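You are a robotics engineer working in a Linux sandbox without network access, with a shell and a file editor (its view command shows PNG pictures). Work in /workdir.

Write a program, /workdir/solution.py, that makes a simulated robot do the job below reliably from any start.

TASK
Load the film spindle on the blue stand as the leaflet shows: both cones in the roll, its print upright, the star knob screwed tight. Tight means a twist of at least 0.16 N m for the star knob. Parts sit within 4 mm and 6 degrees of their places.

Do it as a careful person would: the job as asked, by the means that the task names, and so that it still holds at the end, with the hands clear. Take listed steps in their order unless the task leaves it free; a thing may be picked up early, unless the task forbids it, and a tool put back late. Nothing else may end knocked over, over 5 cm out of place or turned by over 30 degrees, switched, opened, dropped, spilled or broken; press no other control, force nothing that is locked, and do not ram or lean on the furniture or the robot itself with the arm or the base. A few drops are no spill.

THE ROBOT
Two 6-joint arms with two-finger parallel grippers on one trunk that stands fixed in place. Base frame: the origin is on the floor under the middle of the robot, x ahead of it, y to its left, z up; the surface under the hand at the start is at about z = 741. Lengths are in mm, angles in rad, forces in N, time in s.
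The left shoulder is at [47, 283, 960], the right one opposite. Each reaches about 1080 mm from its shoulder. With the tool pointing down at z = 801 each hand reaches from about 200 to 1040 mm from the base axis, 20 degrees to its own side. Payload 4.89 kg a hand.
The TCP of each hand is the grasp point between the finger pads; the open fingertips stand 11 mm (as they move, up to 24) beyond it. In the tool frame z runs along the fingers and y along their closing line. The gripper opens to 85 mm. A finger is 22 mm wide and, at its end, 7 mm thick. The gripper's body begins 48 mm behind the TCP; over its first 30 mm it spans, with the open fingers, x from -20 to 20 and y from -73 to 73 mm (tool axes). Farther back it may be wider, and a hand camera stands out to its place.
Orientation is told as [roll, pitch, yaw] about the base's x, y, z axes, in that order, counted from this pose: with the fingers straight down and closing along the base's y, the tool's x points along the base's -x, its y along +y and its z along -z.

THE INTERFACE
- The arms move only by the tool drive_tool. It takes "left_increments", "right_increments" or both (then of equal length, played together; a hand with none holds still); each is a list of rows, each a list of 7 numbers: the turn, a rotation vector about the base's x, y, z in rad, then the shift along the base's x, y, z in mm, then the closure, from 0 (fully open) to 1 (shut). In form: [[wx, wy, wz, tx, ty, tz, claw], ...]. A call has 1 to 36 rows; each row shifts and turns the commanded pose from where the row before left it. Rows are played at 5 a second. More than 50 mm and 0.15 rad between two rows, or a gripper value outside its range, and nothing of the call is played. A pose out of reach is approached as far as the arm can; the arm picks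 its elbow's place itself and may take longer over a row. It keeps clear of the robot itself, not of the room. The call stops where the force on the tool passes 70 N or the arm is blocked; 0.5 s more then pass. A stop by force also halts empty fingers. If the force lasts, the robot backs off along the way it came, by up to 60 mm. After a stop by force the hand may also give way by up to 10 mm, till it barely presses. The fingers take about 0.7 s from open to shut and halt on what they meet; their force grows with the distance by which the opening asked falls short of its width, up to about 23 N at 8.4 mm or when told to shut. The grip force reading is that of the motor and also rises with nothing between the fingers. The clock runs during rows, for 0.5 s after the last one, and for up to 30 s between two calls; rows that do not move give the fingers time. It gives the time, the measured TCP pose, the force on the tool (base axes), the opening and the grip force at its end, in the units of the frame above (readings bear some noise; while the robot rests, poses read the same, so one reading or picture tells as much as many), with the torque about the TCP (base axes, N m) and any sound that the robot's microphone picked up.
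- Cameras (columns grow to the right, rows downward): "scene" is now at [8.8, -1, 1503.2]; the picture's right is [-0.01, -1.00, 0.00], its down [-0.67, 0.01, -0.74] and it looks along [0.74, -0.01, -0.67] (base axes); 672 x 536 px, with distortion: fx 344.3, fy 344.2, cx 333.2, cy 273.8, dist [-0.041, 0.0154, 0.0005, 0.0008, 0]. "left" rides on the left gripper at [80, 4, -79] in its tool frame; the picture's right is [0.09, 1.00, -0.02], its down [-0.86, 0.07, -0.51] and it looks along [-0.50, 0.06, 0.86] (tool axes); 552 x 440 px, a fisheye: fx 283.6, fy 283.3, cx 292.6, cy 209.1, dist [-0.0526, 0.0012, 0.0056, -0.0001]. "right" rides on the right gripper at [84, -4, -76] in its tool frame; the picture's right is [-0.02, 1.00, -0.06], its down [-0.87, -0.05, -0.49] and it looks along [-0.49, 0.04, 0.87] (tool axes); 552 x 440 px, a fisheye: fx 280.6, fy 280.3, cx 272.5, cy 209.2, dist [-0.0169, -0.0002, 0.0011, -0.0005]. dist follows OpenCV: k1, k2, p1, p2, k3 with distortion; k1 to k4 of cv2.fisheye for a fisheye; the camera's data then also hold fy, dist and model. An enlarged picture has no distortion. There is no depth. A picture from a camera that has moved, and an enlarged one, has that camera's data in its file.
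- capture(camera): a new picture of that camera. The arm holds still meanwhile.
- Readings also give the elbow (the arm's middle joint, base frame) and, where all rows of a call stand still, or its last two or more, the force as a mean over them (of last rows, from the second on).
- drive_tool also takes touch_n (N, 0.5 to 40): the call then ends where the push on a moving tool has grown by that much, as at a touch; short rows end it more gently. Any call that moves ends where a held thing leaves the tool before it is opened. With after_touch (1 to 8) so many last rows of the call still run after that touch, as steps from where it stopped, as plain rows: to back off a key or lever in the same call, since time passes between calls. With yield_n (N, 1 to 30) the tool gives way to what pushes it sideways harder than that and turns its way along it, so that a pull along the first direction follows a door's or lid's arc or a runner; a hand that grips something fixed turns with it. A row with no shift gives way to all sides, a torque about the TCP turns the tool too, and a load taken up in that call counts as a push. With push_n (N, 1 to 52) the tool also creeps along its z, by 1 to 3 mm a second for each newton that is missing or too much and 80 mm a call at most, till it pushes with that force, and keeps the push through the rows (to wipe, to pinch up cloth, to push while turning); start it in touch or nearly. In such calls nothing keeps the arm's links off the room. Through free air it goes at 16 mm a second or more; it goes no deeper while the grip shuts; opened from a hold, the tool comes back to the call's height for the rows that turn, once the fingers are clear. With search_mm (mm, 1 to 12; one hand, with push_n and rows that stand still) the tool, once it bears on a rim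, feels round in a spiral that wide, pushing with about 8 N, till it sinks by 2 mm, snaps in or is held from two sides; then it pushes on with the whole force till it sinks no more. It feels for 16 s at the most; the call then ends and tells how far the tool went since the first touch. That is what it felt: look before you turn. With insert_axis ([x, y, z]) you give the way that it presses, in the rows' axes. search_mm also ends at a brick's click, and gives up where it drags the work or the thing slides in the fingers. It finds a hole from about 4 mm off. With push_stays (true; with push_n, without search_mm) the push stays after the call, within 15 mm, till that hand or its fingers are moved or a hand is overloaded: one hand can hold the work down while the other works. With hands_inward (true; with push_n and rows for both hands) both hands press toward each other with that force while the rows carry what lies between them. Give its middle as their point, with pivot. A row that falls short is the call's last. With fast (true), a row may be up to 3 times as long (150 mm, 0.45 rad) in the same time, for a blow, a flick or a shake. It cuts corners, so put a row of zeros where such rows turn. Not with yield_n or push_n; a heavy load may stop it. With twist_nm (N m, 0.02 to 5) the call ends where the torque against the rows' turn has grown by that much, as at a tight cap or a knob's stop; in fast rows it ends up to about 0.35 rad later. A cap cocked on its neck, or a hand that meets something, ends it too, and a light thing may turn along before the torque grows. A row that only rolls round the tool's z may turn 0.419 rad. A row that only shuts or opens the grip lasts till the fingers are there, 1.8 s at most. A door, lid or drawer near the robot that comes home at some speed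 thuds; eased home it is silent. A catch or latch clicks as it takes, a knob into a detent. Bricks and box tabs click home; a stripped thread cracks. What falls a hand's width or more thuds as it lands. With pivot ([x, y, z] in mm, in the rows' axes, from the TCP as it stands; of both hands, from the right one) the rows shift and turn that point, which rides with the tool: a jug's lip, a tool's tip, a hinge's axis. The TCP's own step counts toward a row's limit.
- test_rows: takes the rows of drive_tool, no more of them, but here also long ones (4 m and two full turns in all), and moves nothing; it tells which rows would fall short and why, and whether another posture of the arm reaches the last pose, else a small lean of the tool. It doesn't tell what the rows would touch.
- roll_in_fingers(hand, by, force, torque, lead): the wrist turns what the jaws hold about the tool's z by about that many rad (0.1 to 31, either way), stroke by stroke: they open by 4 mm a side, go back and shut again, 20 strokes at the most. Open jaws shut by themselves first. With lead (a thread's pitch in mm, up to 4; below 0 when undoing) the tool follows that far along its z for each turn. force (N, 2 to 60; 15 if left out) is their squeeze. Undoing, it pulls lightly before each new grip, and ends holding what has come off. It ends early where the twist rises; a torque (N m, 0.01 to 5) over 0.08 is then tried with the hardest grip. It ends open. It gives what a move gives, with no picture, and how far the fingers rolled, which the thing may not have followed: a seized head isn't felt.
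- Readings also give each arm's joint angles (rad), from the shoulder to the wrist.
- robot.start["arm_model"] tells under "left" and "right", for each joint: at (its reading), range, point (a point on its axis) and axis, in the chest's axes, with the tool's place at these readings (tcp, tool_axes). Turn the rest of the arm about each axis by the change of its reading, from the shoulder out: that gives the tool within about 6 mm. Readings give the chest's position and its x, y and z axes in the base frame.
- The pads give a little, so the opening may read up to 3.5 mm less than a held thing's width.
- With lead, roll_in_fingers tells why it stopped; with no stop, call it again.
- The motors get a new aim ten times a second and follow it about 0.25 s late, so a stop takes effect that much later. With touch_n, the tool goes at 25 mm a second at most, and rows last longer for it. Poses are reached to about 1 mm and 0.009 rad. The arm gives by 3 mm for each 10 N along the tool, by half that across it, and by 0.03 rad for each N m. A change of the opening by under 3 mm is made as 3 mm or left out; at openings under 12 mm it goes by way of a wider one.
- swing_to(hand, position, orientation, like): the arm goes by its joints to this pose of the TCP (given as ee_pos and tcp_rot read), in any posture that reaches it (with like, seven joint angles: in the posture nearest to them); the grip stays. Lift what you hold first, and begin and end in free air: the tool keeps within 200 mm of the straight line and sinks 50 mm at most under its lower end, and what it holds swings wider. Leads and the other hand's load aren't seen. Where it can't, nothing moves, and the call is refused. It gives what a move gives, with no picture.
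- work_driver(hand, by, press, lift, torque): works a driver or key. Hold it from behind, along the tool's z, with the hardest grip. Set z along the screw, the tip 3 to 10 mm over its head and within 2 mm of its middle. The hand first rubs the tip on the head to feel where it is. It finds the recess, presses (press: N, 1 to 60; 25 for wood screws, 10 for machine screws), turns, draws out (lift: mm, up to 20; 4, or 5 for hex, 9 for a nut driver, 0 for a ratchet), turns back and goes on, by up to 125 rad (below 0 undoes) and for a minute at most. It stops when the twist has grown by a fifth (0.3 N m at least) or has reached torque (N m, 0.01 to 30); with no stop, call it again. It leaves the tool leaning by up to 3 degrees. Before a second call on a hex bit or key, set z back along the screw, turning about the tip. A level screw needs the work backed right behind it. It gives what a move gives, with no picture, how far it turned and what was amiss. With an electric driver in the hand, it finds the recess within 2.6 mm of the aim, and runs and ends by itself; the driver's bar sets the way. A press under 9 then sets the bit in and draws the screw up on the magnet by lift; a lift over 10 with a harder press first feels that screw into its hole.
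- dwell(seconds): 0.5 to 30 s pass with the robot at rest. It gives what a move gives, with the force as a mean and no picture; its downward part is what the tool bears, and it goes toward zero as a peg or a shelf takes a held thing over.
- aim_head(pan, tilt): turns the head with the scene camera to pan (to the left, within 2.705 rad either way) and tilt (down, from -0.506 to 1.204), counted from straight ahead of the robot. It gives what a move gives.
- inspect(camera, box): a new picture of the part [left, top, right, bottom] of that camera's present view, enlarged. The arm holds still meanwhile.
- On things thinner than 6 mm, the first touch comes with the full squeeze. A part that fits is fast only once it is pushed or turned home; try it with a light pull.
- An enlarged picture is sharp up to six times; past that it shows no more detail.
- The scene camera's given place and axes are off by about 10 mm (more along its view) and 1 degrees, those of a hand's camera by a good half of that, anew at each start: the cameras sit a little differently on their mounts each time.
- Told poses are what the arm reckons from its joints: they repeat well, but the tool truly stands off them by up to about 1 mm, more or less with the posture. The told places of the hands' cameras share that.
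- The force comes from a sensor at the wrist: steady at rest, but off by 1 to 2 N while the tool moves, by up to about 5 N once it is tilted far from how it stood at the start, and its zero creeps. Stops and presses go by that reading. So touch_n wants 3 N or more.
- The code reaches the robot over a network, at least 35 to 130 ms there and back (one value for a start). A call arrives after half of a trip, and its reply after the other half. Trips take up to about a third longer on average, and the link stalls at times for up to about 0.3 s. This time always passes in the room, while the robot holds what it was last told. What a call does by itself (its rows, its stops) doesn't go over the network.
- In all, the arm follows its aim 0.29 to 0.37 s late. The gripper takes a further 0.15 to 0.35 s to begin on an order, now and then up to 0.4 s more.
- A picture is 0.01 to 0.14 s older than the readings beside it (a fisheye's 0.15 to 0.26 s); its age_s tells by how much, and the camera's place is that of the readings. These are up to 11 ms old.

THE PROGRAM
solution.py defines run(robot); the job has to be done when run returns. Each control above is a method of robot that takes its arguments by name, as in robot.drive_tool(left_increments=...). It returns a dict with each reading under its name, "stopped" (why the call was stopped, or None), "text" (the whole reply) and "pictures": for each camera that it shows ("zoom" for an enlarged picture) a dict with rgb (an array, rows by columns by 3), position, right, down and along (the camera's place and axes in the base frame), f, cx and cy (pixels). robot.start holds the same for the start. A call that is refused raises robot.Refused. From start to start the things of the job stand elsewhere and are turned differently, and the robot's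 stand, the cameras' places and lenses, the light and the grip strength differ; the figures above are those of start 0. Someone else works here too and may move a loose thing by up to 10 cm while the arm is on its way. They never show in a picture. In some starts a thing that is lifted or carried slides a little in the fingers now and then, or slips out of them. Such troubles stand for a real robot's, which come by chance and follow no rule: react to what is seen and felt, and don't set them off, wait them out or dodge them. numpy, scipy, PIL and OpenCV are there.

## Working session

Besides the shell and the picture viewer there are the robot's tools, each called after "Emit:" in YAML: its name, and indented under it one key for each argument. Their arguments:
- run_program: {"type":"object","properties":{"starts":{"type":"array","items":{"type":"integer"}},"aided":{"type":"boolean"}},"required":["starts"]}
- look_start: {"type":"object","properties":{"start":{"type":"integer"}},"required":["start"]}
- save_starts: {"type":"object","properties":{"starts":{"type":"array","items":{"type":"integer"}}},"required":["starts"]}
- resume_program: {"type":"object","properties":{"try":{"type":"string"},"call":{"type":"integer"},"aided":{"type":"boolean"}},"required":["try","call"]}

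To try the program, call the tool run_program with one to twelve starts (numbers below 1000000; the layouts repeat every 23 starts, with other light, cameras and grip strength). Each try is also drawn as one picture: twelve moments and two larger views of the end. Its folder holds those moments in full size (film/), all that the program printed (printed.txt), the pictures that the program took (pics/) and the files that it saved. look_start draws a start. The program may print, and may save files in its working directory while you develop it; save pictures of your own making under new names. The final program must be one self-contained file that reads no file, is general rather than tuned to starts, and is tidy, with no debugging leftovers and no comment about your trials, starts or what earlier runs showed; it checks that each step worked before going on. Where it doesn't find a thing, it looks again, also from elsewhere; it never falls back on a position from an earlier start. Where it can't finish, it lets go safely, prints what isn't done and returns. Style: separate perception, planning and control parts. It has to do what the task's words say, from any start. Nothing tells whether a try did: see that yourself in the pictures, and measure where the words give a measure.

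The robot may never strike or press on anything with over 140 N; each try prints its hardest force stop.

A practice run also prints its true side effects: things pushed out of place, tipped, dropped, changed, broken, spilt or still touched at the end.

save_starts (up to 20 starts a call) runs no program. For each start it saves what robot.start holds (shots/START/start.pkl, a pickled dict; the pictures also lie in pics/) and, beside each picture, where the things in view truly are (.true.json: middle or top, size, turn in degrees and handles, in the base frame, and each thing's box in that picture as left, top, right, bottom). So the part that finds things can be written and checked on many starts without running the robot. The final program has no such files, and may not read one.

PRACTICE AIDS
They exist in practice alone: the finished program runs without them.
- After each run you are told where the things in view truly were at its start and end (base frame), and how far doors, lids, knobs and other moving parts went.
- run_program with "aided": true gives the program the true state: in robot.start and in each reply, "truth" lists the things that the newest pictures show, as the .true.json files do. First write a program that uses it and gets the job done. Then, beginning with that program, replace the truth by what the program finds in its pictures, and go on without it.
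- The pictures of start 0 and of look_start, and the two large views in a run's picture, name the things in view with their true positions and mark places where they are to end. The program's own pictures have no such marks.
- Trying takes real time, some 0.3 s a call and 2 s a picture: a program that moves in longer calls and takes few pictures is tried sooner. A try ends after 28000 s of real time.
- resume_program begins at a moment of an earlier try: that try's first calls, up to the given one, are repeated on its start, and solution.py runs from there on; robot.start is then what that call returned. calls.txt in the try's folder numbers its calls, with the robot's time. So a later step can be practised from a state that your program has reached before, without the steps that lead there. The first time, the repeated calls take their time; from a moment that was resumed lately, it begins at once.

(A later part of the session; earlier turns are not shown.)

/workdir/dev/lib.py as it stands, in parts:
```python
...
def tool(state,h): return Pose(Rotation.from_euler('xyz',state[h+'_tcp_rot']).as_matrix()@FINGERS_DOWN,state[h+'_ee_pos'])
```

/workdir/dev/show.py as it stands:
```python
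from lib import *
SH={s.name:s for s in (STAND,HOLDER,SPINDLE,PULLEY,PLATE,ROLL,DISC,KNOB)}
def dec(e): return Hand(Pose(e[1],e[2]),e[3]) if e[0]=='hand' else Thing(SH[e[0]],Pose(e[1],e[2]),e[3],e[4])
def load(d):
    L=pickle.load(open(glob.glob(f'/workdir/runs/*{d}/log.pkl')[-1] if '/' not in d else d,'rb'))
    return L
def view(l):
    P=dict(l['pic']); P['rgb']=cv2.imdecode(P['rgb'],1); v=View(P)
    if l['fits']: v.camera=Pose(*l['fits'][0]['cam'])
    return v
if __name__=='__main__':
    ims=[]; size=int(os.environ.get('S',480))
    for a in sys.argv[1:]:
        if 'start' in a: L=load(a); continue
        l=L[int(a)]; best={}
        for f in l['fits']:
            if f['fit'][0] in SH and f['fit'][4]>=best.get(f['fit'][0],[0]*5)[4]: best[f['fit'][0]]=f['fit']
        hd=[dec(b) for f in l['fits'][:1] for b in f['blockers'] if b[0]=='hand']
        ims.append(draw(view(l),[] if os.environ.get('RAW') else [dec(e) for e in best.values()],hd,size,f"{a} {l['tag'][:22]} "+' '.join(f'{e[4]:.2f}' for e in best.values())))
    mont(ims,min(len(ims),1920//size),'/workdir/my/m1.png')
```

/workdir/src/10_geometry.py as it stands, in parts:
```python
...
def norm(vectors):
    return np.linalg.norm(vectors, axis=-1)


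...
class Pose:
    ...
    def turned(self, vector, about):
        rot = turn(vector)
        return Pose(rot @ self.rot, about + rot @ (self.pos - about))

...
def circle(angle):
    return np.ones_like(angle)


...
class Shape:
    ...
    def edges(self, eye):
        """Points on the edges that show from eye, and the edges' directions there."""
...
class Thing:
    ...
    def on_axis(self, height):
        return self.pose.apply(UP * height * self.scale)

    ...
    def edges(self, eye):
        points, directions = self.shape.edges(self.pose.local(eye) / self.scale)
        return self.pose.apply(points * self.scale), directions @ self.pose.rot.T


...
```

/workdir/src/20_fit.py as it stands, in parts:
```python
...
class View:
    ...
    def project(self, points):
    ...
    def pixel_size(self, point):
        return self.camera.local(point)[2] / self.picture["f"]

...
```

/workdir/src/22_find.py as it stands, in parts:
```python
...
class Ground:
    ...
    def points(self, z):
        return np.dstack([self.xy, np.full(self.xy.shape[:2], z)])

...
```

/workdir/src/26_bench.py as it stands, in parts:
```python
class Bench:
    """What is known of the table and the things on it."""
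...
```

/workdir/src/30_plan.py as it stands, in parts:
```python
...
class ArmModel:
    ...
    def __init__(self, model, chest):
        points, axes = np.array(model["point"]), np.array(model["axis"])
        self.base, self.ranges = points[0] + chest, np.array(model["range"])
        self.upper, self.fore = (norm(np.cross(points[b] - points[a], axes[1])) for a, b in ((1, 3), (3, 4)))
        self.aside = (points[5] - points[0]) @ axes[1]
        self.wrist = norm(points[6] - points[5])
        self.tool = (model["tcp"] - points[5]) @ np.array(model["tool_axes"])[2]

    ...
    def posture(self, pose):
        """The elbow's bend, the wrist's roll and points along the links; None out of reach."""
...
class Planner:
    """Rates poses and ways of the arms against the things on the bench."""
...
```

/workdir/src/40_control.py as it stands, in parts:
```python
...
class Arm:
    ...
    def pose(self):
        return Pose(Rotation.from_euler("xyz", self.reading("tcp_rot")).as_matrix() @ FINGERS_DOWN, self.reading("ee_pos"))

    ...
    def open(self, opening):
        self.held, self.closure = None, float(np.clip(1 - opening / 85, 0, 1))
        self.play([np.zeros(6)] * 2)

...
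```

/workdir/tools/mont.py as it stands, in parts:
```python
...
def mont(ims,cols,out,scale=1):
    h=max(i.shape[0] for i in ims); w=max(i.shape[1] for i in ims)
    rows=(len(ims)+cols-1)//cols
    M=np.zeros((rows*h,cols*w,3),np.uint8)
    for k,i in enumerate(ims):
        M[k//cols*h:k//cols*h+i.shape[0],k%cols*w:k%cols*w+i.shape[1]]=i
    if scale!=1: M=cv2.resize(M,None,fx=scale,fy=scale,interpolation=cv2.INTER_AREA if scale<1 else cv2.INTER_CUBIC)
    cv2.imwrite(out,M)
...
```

View /workdir/my/m1.png

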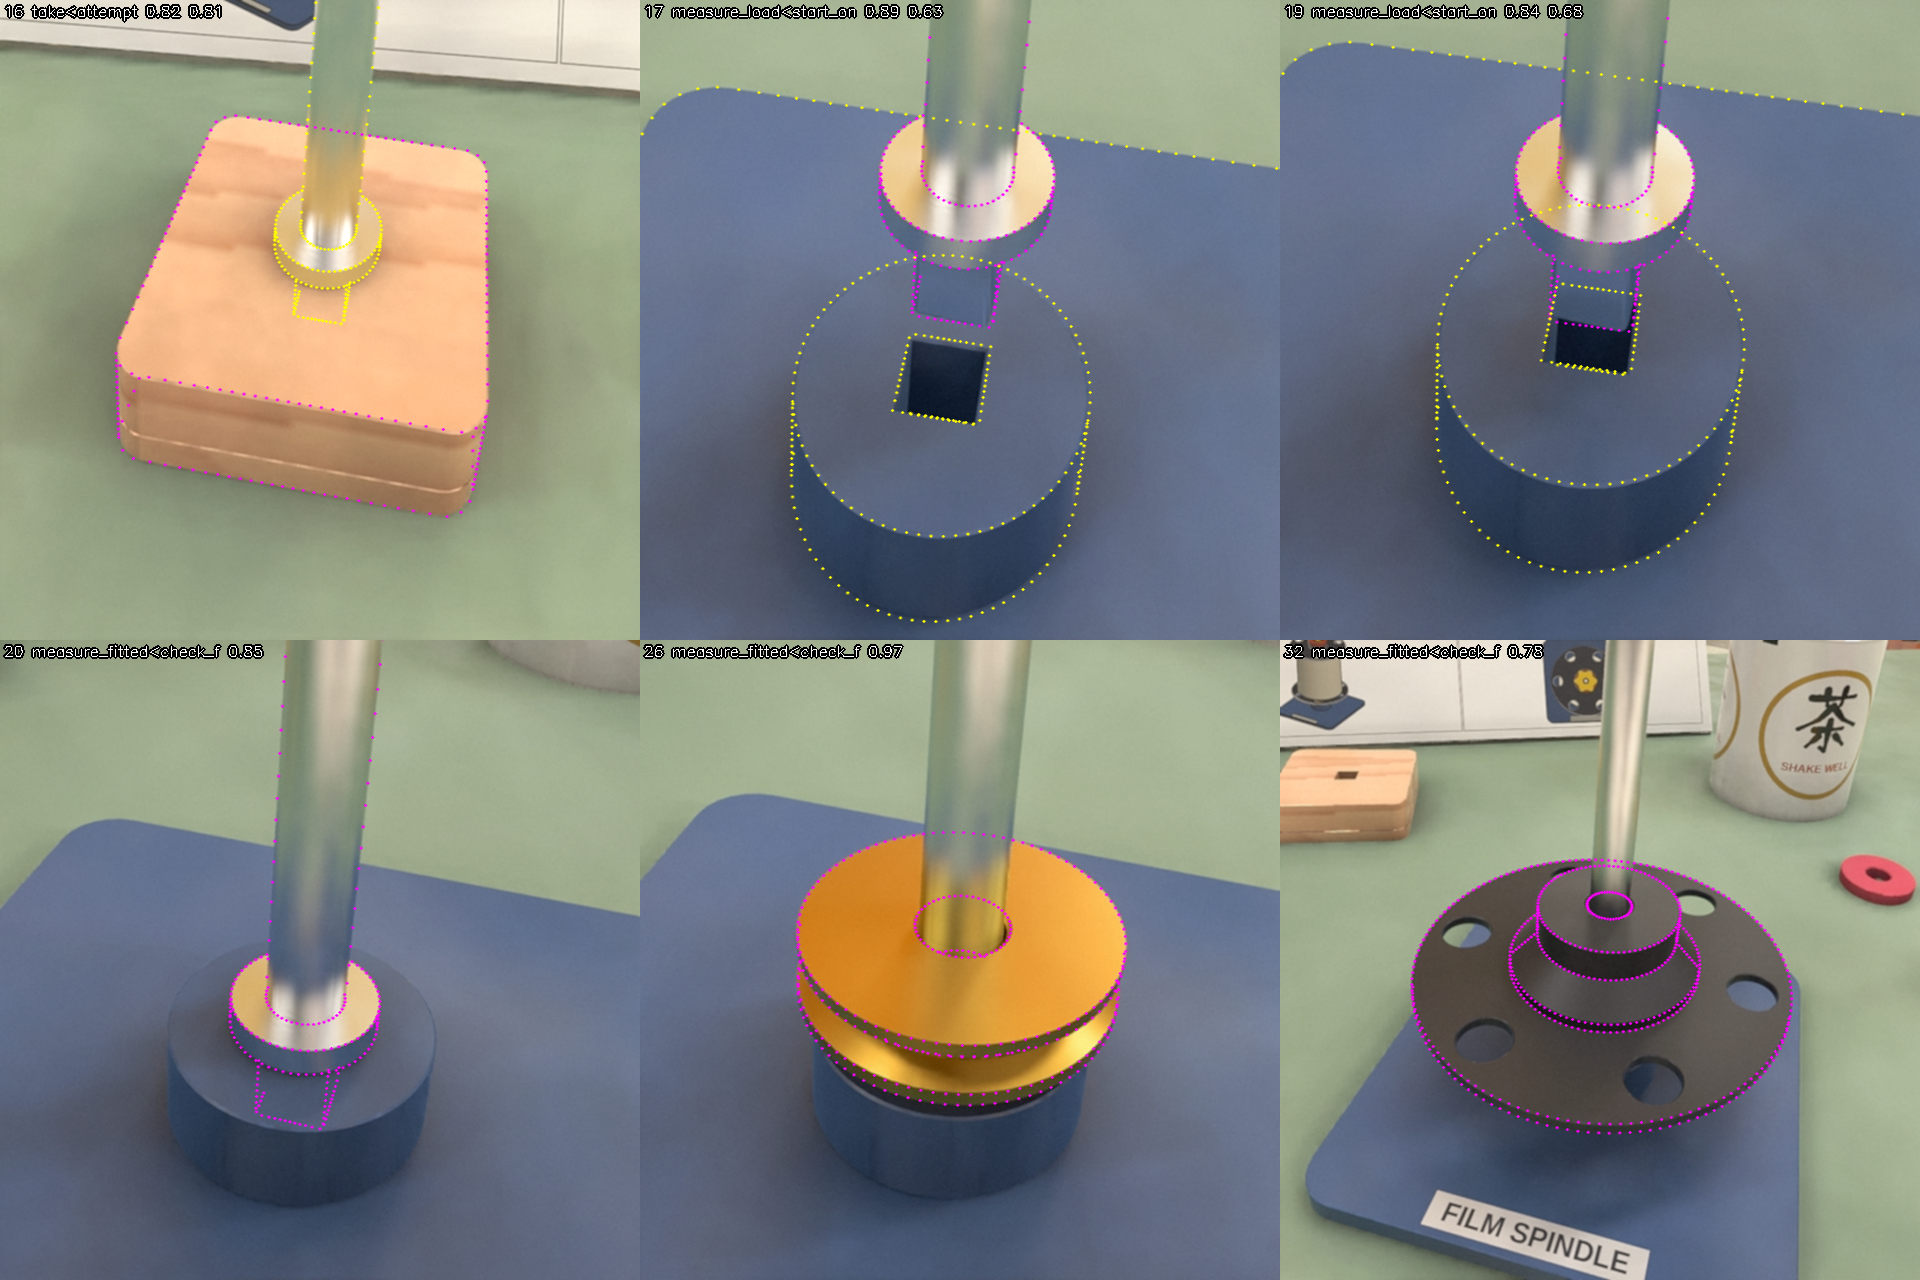

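```bash
cd /workdir && cat > dev/t7.py <<'E'
from show import *
L=load('016_start13'); ims=[]
for i in (17,18,19):
    l=L[i]; v=view(l); t=dec(l['fits'][1]['fit']); print(v.picture['rgb'].shape, v.pixel_size(t.bottom))
    for raw in (1,0):
        im=v.picture['rgb'][...,::-1].copy(); c=v.project(t.on_axis(6)).astype(int); r=90
        o=c-r; im=im[o[1]:o[1]+2*r,o[0]:o[0]+2*r].astype(np.float32)
        im=np.clip((im-np.median(im,(0,1)))*4+128,0,255).astype(np.uint8); k=640/(2*r)
        im=cv2.resize(im,None,fx=k,fy=k,interpolation=cv2.INTER_CUBIC)
        if not raw:
            for dy,col in((0,(255,0,255)),(-4.5,(0,255,255))):
                tt=replace(t,pose=t.pose.turned(t.axis*dy*DEG,t.bottom))
                for u in (v.project(tt.edges(v.camera.pos)[0])-o+.5)*k-.5: cv2.circle(im,(int(u[0]*16),int(u[1]*16)),24,col,-1,cv2.LINE_AA,4)
        ims.append(np.ascontiguousarray(im[::-1,::-1]))
mont(ims[0::2]+ims[1::2],3,'/workdir/my/m1.png')
E
cd dev && python3 t7.py
```

```text
(552, 552, 3) 0.17347260077705354
(552, 552, 3) 0.17020291054059286
(552, 552, 3) 0.16929799270698442
```

View /workdir/my/m1.png

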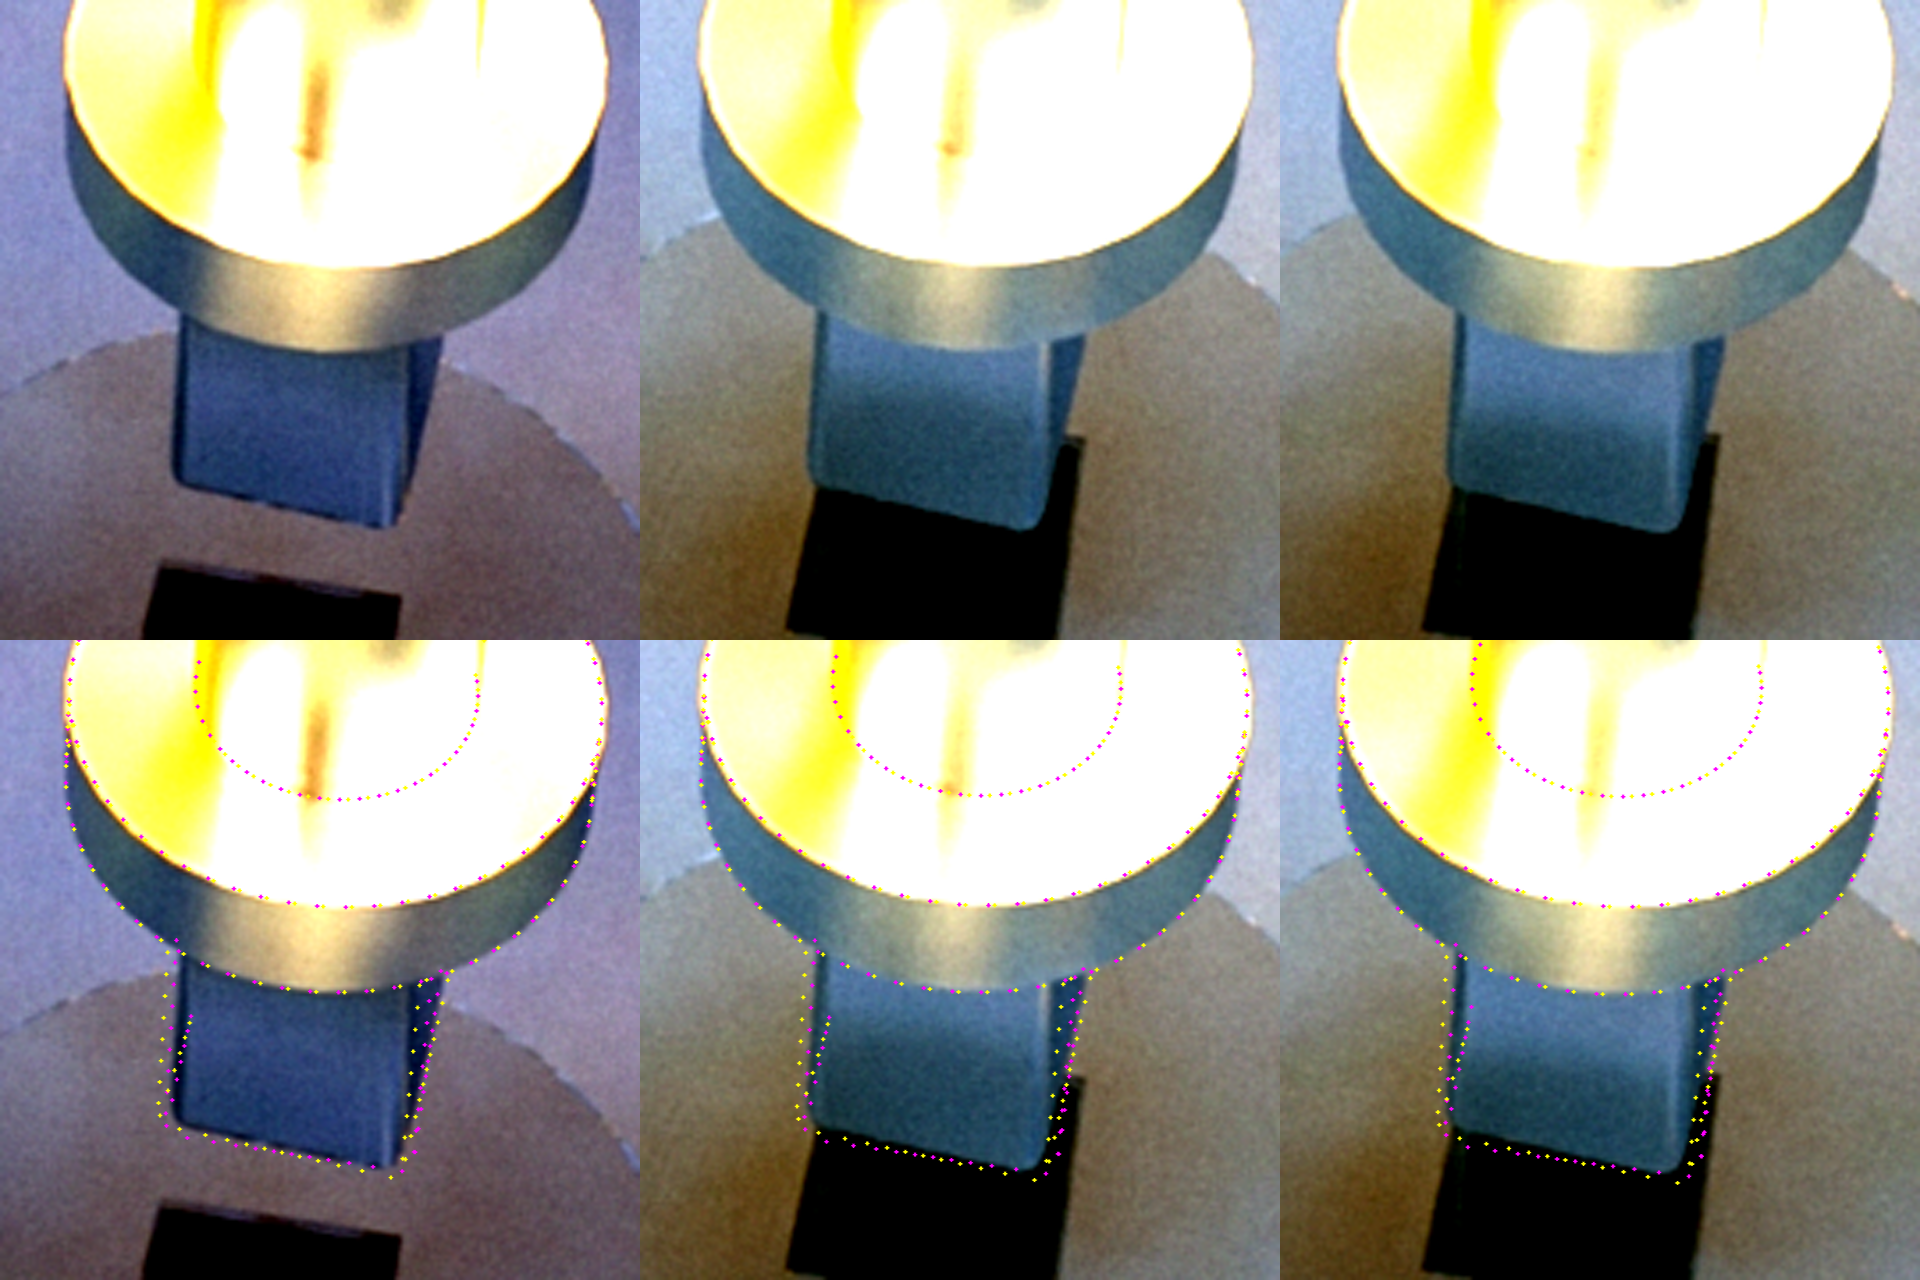

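```bash
cd /workdir && cat runs/017_start13/solution.py | tail -40; cut -c1-170 runs/017_start13/printed.txt | head -120
```

```text
    uv=project(P,X+rad*np.vstack([np.eye(3),-np.eye(3)])); lo=uv.min(0); hi=uv.max(0)
    H,W=P['rgb'].shape[:2]
    return b.pic(cam,[max(0,lo[0]),max(0,lo[1]),min(W,hi[0]),min(H,hi[1])],tag)
d=np.radians
def tipz(w): return 24-57.15+np.sqrt(57.15**2-((w-12)/2)**2)
def truth(b,name,tilt=None):
    r=b.r.capture(camera='scene')
    out=[t for t in r['truth'] if t['name'].endswith(name) and (tilt is None or abs(t['tilt']-tilt)<60)]
    for t in out: print('   TRUTH',{k:v for k,v in t.items() if k not in('box','size')})
    return out
def corner_tcp(pt,R,w):
    """TCP that puts the pads' lowest corner line on pt"""
    lean=np.arccos(-R[2,2])
    return np.array(pt,float)-R@np.array([11 if lean>0.1 else 0,0,tipz(w)])
def go(b,h,p,R=None,**kw):
    b.move(h,p,R,hold=2,**kw)
def claw(w): return 1-w/85.
UP=np.array([0,0,1.])
def txt(r):
    print('   TEXT',[l for l in r['text'].split('\n') if not l.startswith(('left_','right_','chest','head','time','stopped','left j','right j'))])
def run(robot):
    b=Bot(robot); h='left'; R=attitude(d(-20),d(42)); p0=np.array([700,70,960.])
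    b.move('right',[470,-500,1090]); b.move(h,p0+[0,0,60],R); b.move(h,p0,R,hold=2)
    cp=p0.copy(); cr=np.zeros(3)
    def st(w,t,n=1):
        nonlocal cp,cr
        b.last=robot.drive_tool(left_increments=[[*(np.array(w)/n),*(np.array(t)/n),0]]*n+[[0]*7]*2); cp=cp+t; cr=cr+w
        p,Q=b.pose(h); return p-p0, Rot.from_matrix(Q@R.T).as_rotvec()*1000
    for k in (0,1):
        out=[]
        for s in [1]*8+[-1]*12+[1]*4:
            p,r=st([0,0,0],np.eye(3)[k]*0.3*s); out.append(f'{(cp-p0)[k]:.1f}:{p[k]:.1f}/{r[1-k]:.0f}')
        print('xy'[k],*out)
    for k in (0,1,2):
        out=[]
        for s in [1]*6+[-1]*10+[1]*4:
            p,r=st(np.eye(3)[k]*0.003*s,np.zeros(3)); out.append(f'{cr[k]*1000:.0f}:{r[k]:.0f}')
        print('rot',k,*out)
    for s in [-2]*6+[2]*6+[-2]*3:
        p,r=st([0,0,0],np.array([0,0,s])); print((cp-p0)[2],np.round(p-(cp-p0),1),np.round(r))
[2.5]  ->[ 470. -500. 1090.] right p=[469.8, -500.1, 1089.7] r=[0.002, 0.0, -0.002] F=[-0.1, 0.8, -0.3] T=[-0.12, -0.01, -0.01] w=85.1 g=0.1 stop=None {}
[4.8]  ->[ 700.   70. 1020.] left p=[699.6, 70.2, 1019.7] r=[0.0, -0.731, -0.346] F=[-0.8, 0.7, -0.1] T=[-0.09, -0.11, -0.05] w=85.1 g=0.1 stop=None {}
[6.2]  ->[700.  70. 960.] left p=[699.7, 70.2, 960.0] r=[-0.002, -0.733, -0.345] F=[-0.4, 0.2, 0.0] T=[-0.01, -0.06, 0.0] w=85.1 g=0.0 stop=None {}
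x 0.3:-0.3/1 0.6:-0.3/1 0.9:0.8/1 1.2:0.8/1 1.5:0.8/1 1.8:1.8/1 2.1:1.8/1 2.4:1.8/1 2.1:1.8/1 1.8:1.8/1 1.5:1.8/1 1.2:0.7/1 0.9:0.7/1 0.6:0.7/1 0.3:-0.3/1 0.0:-0.2/1 -0.3
y 0.3:0.2/-1 0.6:0.2/-1 0.9:1.3/-1 1.2:1.3/-1 1.5:1.3/-1 1.8:1.3/-1 2.1:2.2/-1 2.4:2.2/-1 2.1:2.2/-1 1.8:2.2/-1 1.5:1.2/-1 1.2:1.2/-1 0.9:1.2/-1 0.6:0.4/-1 0.3:0.5/-1 0.0
rot 0 3:-1 6:8 9:8 12:8 15:17 18:17 15:17 12:7 9:8 6:8 3:-1 0:-1 -3:-1 -6:-9 -9:-9 -12:-9 -9:-9 -6:-9 -3:-9 -0:-1
rot 1 3:1 6:1 9:10 12:10 15:10 18:18 15:18 12:10 9:10 6:10 3:0 0:0 -3:0 -6:-7 -9:-7 -12:-7 -9:-7 -6:-7 -3:-7 -0:1
rot 2 3:2 6:2 9:11 12:11 15:11 18:20 15:20 12:11 9:11 6:11 3:2 0:2 -3:2 -6:-6 -9:-6 -12:-6 -9:-6 -6:-6 -3:-6 -0:2
-2.0 [-0.2 -0.2 -0.3] [-1.  1.  2.]
-4.0 [-0.3 -0.1 -0.3] [-1.  1.  2.]
-6.0 [-0.5  0.  -0.2] [-1.  1.  2.]
-8.0 [-0.4 -0.1 -0.4] [-1.  1.  2.]
-10.0 [-0.5  0.1 -0.2] [-1.  1.  2.]
-12.0 [-0.4  0.  -0.4] [-1.  1.  2.]
-10.0 [-0.4  0.1 -0.5] [-1.  1.  2.]
-8.0 [-0.5 -0.1 -0.2] [-1.  1.  2.]
-6.0 [-0.3 -0.3 -0.3] [-1.  1.  2.]
-4.0 [-0.6  0.1 -0.1] [-1.  1.  2.]
-2.0 [-0.4 -0.1 -0.3] [-1.  1.  2.]
0.0 [-0.4  0.1 -0.3] [-1.  1.  2.]
-2.0 [-0.5  0.  -0.4] [-1.  1.  2.]
-4.0 [-0.6  0.  -0.6] [-1.  1.  2.]
-6.0 [-0.2  0.1 -0.4] [-1.  1.  2.]
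```

```bash
cd /workdir && grep -v " fit " runs/016_start13/trace.txt | cut -c1-200 | tail -32 | head -14; tail -5 runs/016_start13/calls.txt | cut -c1-300; python3 - <<'E'
import json,glob
f=sorted(glob.glob('/workdir/shots/13/pics/*scene*true.json')+glob.glob('/workdir/shots/13/*scene*true.json'))[0]
for t in json.load(open(f)): print(t)
E
grep -l search_mm exp/* runs/*/solution.py
```

```text
[319]   mv travel<face r 11  p [898.4, -137.7, 1045.5] r [-0.002, -0.092, 0.173] F [-0.7, 0.6, 0.1] Tz -0.01 w 85.1  
[319] TROUBLE the right arm did not get where it should (it fell short)
[324]   mv travel<park r 17  p [469.0, -499.9, 1078.8] r [0.002, -0.002, 0.004] F [0.1, 0.7, -0.3] Tz 0.0 w 85.1  
[330]   mv travel<face l 16  p [776.5, 88.2, 1046.3] r [-0.007, -0.086, -0.267] F [-0.4, 0.3, 0.0] Tz 0.0 w 85.1  
[334]   mv travel<park l 16  p [470.1, 499.9, 1078.5] r [0.007, 0.0, -0.002] F [0.0, -0.1, -0.4] Tz 0.01 w 85.1  
[338]   mv travel<face r 19  p [778.4, 59.1, 1047.0] r [0.003, -0.086, 0.428] F [-0.1, 0.4, -0.1] Tz 0.0 w 85.1  
[342]   mv travel<face r 15  p [608.5, -391.6, 1047.0] r [-0.004, -0.087, -0.197] F [-0.2, 1.0, 0.1] Tz 0.01 w 85.1  
[345]   mv travel<face r 11  p [909.1, -394.1, 1046.2] r [0.0, -0.082, -0.129] F [-0.7, 0.5, -0.2] Tz 0.01 w 85.1  
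[349]   mv travel<face r 13  p [609.3, -140.8, 1046.7] r [0.0, -0.091, 0.253] F [0.0, 0.6, -0.1] Tz 0.0 w 85.1  
[352]   mv travel<face r 11  p [898.2, -138.1, 1045.1] r [0.0, -0.089, 0.174] F [-0.3, 0.7, 0.4] Tz 0.0 w 85.1  
[352] TROUBLE the right arm did not get where it should (it fell short)
[356]   mv travel<park r 17  p [470.4, -498.9, 1079.9] r [0.002, -0.002, 0.0] F [0.1, 0.8, 0.1] Tz 0.04 w 85.1  
[362]   mv travel<face l 16  p [776.1, 87.8, 1045.9] r [-0.004, -0.089, -0.257] F [-0.5, 0.1, 0.0] Tz 0.02 w 85.1  
[366]   mv travel<park l 16  p [470.4, 500.4, 1078.5] r [0.0, 0.003, -0.002] F [0.0, 0.1, -0.3] Tz -0.01 w 85.1  
202 409.6 s inspect
203 413.1 s drive_tool
204 413.1 s inspect
205 416.0 s drive_tool
206 420.1 s drive_tool
time_s
things
exp/e3.py
runs/007_start52/solution.py
```

```bash
cd /workdir && python3 - <<'E'
import pickle,numpy as np
np.set_printoptions(precision=2,suppress=True,linewidth=200)
s=pickle.load(open('shots/13/start.pkl','rb'))
print([k for k in s])
for h in ('left','right'):
    m=s['arm_model'][h]
    for k,v in m.items(): print(h,k,np.array(v).tolist())
E
cat dev/t5.py; sed -n 1,30p dev/t2.py
```

```text
['stopped', 'text', 'time', 'left_ee_pos', 'left_tcp_rot', 'left_ft_force', 'left_ft_torque', 'left_grip_width', 'left_gripper_force', 'left_joint angles', 'left_elbow', 'right_ee_pos', 'right_tcp_rot', 'right_ft_force', 'right_ft_torque', 'right_grip_width', 'right_gripper_force', 'right_joint angles', 'right_elbow', 'chest position', 'chest axes', 'head pan, tilt', 'pictures', 'arm_model']
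left at [-0.0754, -0.0103, 0.0, 1.81514, 1.80345, 1.56975, -0.07418]
left range [[-2.96706, 2.96706], [-1.65806, 1.95477], [0.0, 0.0], [0.03491, 2.86234], [-1.15192, 4.76475], [-2.96706, 2.96706], [-3.05433, 3.05433]]
left point [[60.0, 420.0, 0.0], [70.4, 282.4, 0.0], [70.4, 282.4, 0.0], [56.2, 412.7, 425.0], [436.4, 441.4, 334.1], [446.0, 314.8, 334.1], [545.6, 322.2, 233.9]]
left axis [[0.0, 0.0, -1.0], [-0.0753, 0.9972, 0.0], [0.0, 0.0, 0.0], [-0.0753, 0.9972, 0.0], [0.0753, -0.9972, 0.0], [0.9972, 0.0753, -0.0014], [0.0014, 0.0011, 1.0]]
left slides [False, False, False, False, False, False, False]
left tcp [545.4, 322.0, 91.9]
left tool_axes [[-1.0, -0.0012, 0.0014], [-0.0012, 1.0, -0.0011], [-0.0014, -0.0011, -1.0]]
right at [0.1199, 0.08308, 0.0, 1.68948, 1.77221, 1.57097, 0.12043]
right range [[-2.96706, 2.96706], [-1.65806, 1.95477], [0.0, 0.0], [0.03491, 2.86234], [-1.15192, 4.76475], [-2.96706, 2.96706], [-3.05433, 3.05433]]
right point [[60.0, -420.0, 0.0], [43.5, -283.0, 0.0], [43.5, -283.0, 0.0], [94.2, -408.8, 423.5], [475.5, -362.9, 345.0], [460.3, -236.8, 345.0], [559.5, -224.9, 245.0]]
right axis [[0.0, 0.0, 1.0], [-0.1196, 0.9928, 0.0], [0.0, 0.0, 0.0], [-0.1196, 0.9928, 0.0], [0.1196, -0.9928, 0.0], [-0.9928, -0.1196, 0.0003], [-0.0003, -0.0002, -1.0]]
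right slides [False, False, False, False, False, False, False]
right tcp [559.5, -224.9, 102.9]
right tool_axes [[-1.0, 0.0005, 0.0003], [0.0005, 1.0, -0.0002], [-0.0003, -0.0002, -1.0]]
from lib import *
for f in sorted(glob.glob('runs/01[45]_*/log.pkl')):
    L=pickle.load(open(f,'rb')); V=[View(l['pic']) for l in L]; n=f.split('start')[1].split('/')[0]
    st=pickle.load(open(f'shots/{n}/start.pkl','rb'))
    b=Bench(); b.table=find_table(V[0],741); b.leaflet=find_leaflet(V[1:],b.table,741)
    T=find_things(V[1:],b.ground(),741,1.0); b.note([t for t in T if t.shape is not STAND]); b.stand=[t for t in T if t.shape is STAND][0]
    P=Planner(st,b); out=[]; t0=time.time()
    for s in STEPS:
        c=[t for t in b.each(s.shape) if (t.axis[2]<0)==s.inverted]
        if c:
            g=P.transfer(s,c[0],b.stand.on_axis(s.seat),b.stand.yaw if s.shape is SPINDLE else None); b.forget(c[0])
            out.append('NONE' if not g else f'{g.side[0]}{g.azimuth/DEG:.0f}>{g.goal_azimuth/DEG:.0f}/{g.lean/DEG:.0f}')
        else: out.append('MISSING')
        b.stack.append(standing(s.shape,b.stand.on_axis(s.seat),1,0,s.inverted))
    print(n,b.stand.bottom[:2].round(),[round(t.support,2) for t in T if t.shape is SPINDLE],*out,round(time.time()-t0,1))
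from lib import *
import lib
ims=[]
allf=[]
of=lib.fit_standing
def ff(*a,**k):
    r=of(*a,**k); allf.append(r); return r
lib.fit_standing=ff
for f in sorted(glob.glob('runs/01[45]_*/log.pkl')):
    L=pickle.load(open(f,'rb')); t0=time.time(); allf.clear()
    V=[View(l['pic']) for l in L]
    tb=find_table(V[0],741); lf=find_leaflet(V[1:],tb,741)
    T=find_things(V[1:],Ground(tb),741,1.0)
    print(f[9:-8],tb.min(0),tb.max(0),None if lf is None else lf.round().ravel(),round(time.time()-t0,1))
    def nm(t): return t.shape.name.split()[-1][:3]+('^' if t.axis[2]<0 else '')
    print('   ',' '.join(f'{nm(t)}{t.support:.2f}' for t in sorted(T,key=nm)))
    ims.append(np.hstack([draw(v,T,size=480,tag=f[9:-8])[:330] for v in V[1:]]))
mont(ims[:8],2,'my/m1.png')
```

```bash
cd /workdir && python3 - <<'E'
import re
p='src/30_plan.py'; s=open(p).read()
s=s.replace("self.wrist = norm(points[6] - points[5])","self.wrist = norm(np.cross(points[6] - points[5], axes[6]))")
open(p,'w').write(s)
E
cat > dev/t8.py <<'E'
from show import *
L=load('016_start13'); st=pickle.load(open('/workdir/shots/13/start.pkl','rb')); P=Planner(st,Bench())
for l in L[3:50:4]:
    for h in ('left','right'):
        if l['cam']==h:
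            p=P.arms[h].posture(tool(l['state'],h)); print(h,l['state'][h+'_joint angles'],p and np.round([p.bend,p.roll],3))
E
PYTHONPATH=dev python3 dev/t8.py; PYTHONPATH=dev python3 dev/t5.py; grep -n -B3 -A8 search_mm exp/e3.py; grep -n -i "search\|sank\|felt" runs/007_start52/printed.txt | cut -c1-400; python3 - <<'E'
import json,glob
f=sorted(glob.glob('/workdir/shots/13/pics/*scene*true.json')+glob.glob('/workdir/shots/13/*scene*true.json'))[0]
for t in json.load(open(f))['things']: print({k:v for k,v in t.items() if k!='box'})
E
```

```text
10-        go(b,h,g+UP*25,R,step=25); truth(b,'spindle')
11-        txt(b.move(h,g-UP*3,R,step=2,touch_n=4)); truth(b,'spindle')
12-        if b.pose(h)[0][2]>g[2]+5:
13:            b.last=robot.drive_tool(left_increments=[[0,0,0,0,0,0,1]]*3,push_n=8,search_mm=3,insert_axis=[0,0,-1]); b.show(h,'search'); txt(b.last); truth(b,'spindle')
14-        zoom(b,h,S+UP*30,35,'seated')
15-        b.grip(h,0.4); a=np.array([np.cos(d(-19)),np.sin(d(-19)),0])
16-        b.move(h,g-a*70,R); truth(b,'spindle'); truth(b,'stand')
17-        for name,c,w,zg,seat in (('pulley',[654,104],51,1.5,33),('plate',[729,358],50,28,44)):
18-            az=d(-10 if name=='plate' else -25)
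19-            R=attitude(az,d(42)); g=corner_tcp([*c,Z+zg],R,w)
20-            b.move(h,g+UP*80,R,claw=claw(w+18)); go(b,h,g,R,step=15); b.grip(h,1.0); truth(b,name)
21-            zoom(b,h,[*c,Z+zg+5],45,name+'_gripped')
{'name': 'spindle', 'centre': [934.0, 165.0, 849.0], 'size': [25.0, 25.0, 205.0], 'yaw': -101.0, 'tilt': 0, 'foot_top_z': [746.0, 952.0]}
{'name': 'brass pulley', 'centre': [761.0, 233.0, 745.0], 'size': [51.0, 51.0, 11.0], 'yaw': -120.0, 'tilt': 0, 'foot_top_z': [739.0, 750.0]}
{'name': 'side plate', 'centre': [675.0, 352.0, 757.0], 'size': [128.0, 128.0, 37.0], 'yaw': -165.0, 'tilt': 0, 'foot_top_z': [739.0, 776.0]}
{'name': 'printed film roll', 'centre': [922.0, -125.0, 800.0], 'size': [99.0, 99.0, 123.0], 'yaw': 146.0, 'tilt': 0, 'foot_top_z': [739.0, 862.0]}
{'name': 'side plate', 'centre': [694.0, -323.0, 757.0], 'size': [128.0, 128.0, 37.0], 'yaw': -96.0, 'tilt': 180, 'foot_top_z': [739.0, 776.0]}
{'name': 'red brake disc', 'centre': [800.0, -124.0, 743.0], 'size': [42.0, 42.0, 8.0], 'yaw': 178.0, 'tilt': 0, 'foot_top_z': [739.0, 746.0]}
{'name': 'star knob', 'centre': [695.0, -126.0, 749.0], 'size': [41.0, 41.0, 21.0], 'yaw': -96.0, 'tilt': 0, 'foot_top_z': [739.0, 760.0]}
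{'name': 'loading stand', 'centre': [707.0, 67.0, 752.0], 'size': [151.0, 151.0, 26.0], 'yaw': -120.0, 'tilt': 0, 'foot_top_z': [739.0, 765.0]}Traceback (most recent call last):
  File "/workdir/dev/t8.py", line 1, in <module>
    from show import *
  File "/workdir/dev/show.py", line 1, in <module>
    from lib import *
  File "/workdir/dev/lib.py", line 3, in <module>
    from mont import mont
  File "/workdir/tools/mont.py", line 1, in <module>
    import sys,cv2,numpy as np
ModuleNotFoundError: No module named 'cv2'
Traceback (most recent call last):
  File "/workdir/dev/t5.py", line 1, in <module>
    from lib import *
  File "/workdir/dev/lib.py", line 3, in <module>
    from mont import mont
  File "/workdir/tools/mont.py", line 1, in <module>
    import sys,cv2,numpy as np
ModuleNotFoundError: No module named 'cv2'
```

```bash
cd /workdir && python3 dev/t8.py; python3 dev/t5.py
```

```text
left [0.305, 0.579, 0.0, 1.164, 1.751, 1.574, 0.007] [1.16 0.01]
left [0.314, 1.021, 0.0, 0.642, 1.403, 1.567, 0.002] [0.64 0.  ]
right [0.515, 0.895, 0.0, 0.937, 1.838, 1.573, -1.272] [0.94 1.27]
left [0.136, 0.654, 0.0, 1.04, 1.953, 1.573, 0.005] [1.04 0.01]
left [0.281, 0.546, 0.0, 1.871, 3.128, 1.471, -0.113] [ 1.87 -0.11]
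left [0.077, 0.213, 0.0, 1.703, 2.18, 1.573, -0.002] [ 1.7 -0. ]
left [0.33, 0.386, 0.0, 1.784, 2.899, 1.611, 0.049] [1.78 0.05]
right [0.182, 0.656, 0.0, 1.054, 1.974, 1.573, 0.002] [ 1.05 -0.  ]
right [0.48, 0.464, 0.0, 1.679, 2.758, 1.573, 0.005] [ 1.68 -0.  ]
left [0.262, 0.672, 0.0, 0.934, 1.695, 1.566, -0.002] [ 0.93 -0.  ]
right [0.253, 0.237, 0.0, 1.576, 1.904, 1.574, 0.0] [1.58 0.  ]
0 [ 799. -116.] [0.55] l-15>-16/42 r15>15/42 l0>-15/42 r0>0/42 r0>15/0 r30>15/20 r4>15/0 1.3
1 [856.  10.] [0.61] l-30>5/42 r45>30/42 l0>-15/42 r15>15/42 r0>15/20 l0>-15/20 NONE 1.1
14 [ 774. -145.] [0.61] NONE l-75>-45/42 l-15>-30/42 r0>0/42 r-15>0/0 r60>30/20 r16>15/0 1.2
18 [780.  16.] [0.63] l-15>-22/42 l0>-15/42 l0>-15/42 r15>15/42 r0>15/20 l-15>-15/0 r26>30/0 1.3
19 [763.  52.] [0.6] l0>-26/42 l-15>-15/42 l0>-15/42 r15>15/42 r15>15/20 r15>15/20 r-13>15/0 1.4
2 [739.  64.] [0.54] l-15>-2/42 l-15>-15/42 l0>-15/42 r15>15/42 l-30>-30/0 l-15>-15/0 l-1>-15/0 1.7
3 [756. -59.] [0.6] l-15>-12/42 l-45>-30/42 l0>-15/42 r0>15/42 r0>15/0 l0>-15/20 r28>15/0 1.3
4 [846. -12.] [0.53] l0>-17/42 l-15>-15/42 l0>-15/42 r0>15/42 r0>15/20 l-15>-15/20 NONE 1.0
5 [773. 184.] [0.51] l0>-18/42 MISSING l0>0/42 l-15>-15/42 l-30>-15/42 l-45>-30/42 l-46>-30/0 1.0
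8 [777. 124.] [0.49] l15>-30/42 r-15>15/42 l15>0/42 r15>15/42 r15>30/20 l0>-15/20 l-34>-15/0 1.1
10 [815. 135.] [0.62] l0>-13/42 l0>0/42 l15>0/42 l-15>-15/42 r15>15/42 l-15>-15/0 l-33>-15/0 1.2
11 [805. 115.] [0.52] l-15>8/42 l0>0/42 l15>0/42 r15>15/42 r15>30/20 l-30>-15/0 l-41>-30/0 1.2
12 [819.  -2.] [0.65] l-15>1/42 l-15>-15/42 l0>-15/42 r15>15/42 r15>15/20 r45>30/42 r23>15/0 1.1
13 [708.  76.] [0.6] l0>-23/42 l0>-15/42 l0>-15/42 r15>15/42 r0>15/0 r15>30/0 r24>30/0 1.3
15 [708. -11.] [0.56] l-30>2/42 l-15>-15/42 l0>-15/42 r15>15/42 r0>15/0 l-15>-15/0 r34>30/0 1.6
17 [790. -29.] [0.63] l-15>-25/42 l-15>-15/42 l0>-15/42 r0>15/42 r0>15/0 r15>15/0 NONE 1.5
7 [832. -56.] [0.61] l-15>-14/42 r45>30/42 l-15>-15/42 r0>15/42 r0>15/20 l-15>-15/20 r10>15/0 1.1
9 [854. -55.] [0.68] l15>-34/42 l-30>-30/42 l0>-15/42 r0>15/42 r0>15/20 l-45>-30/20 NONE 1.0
```

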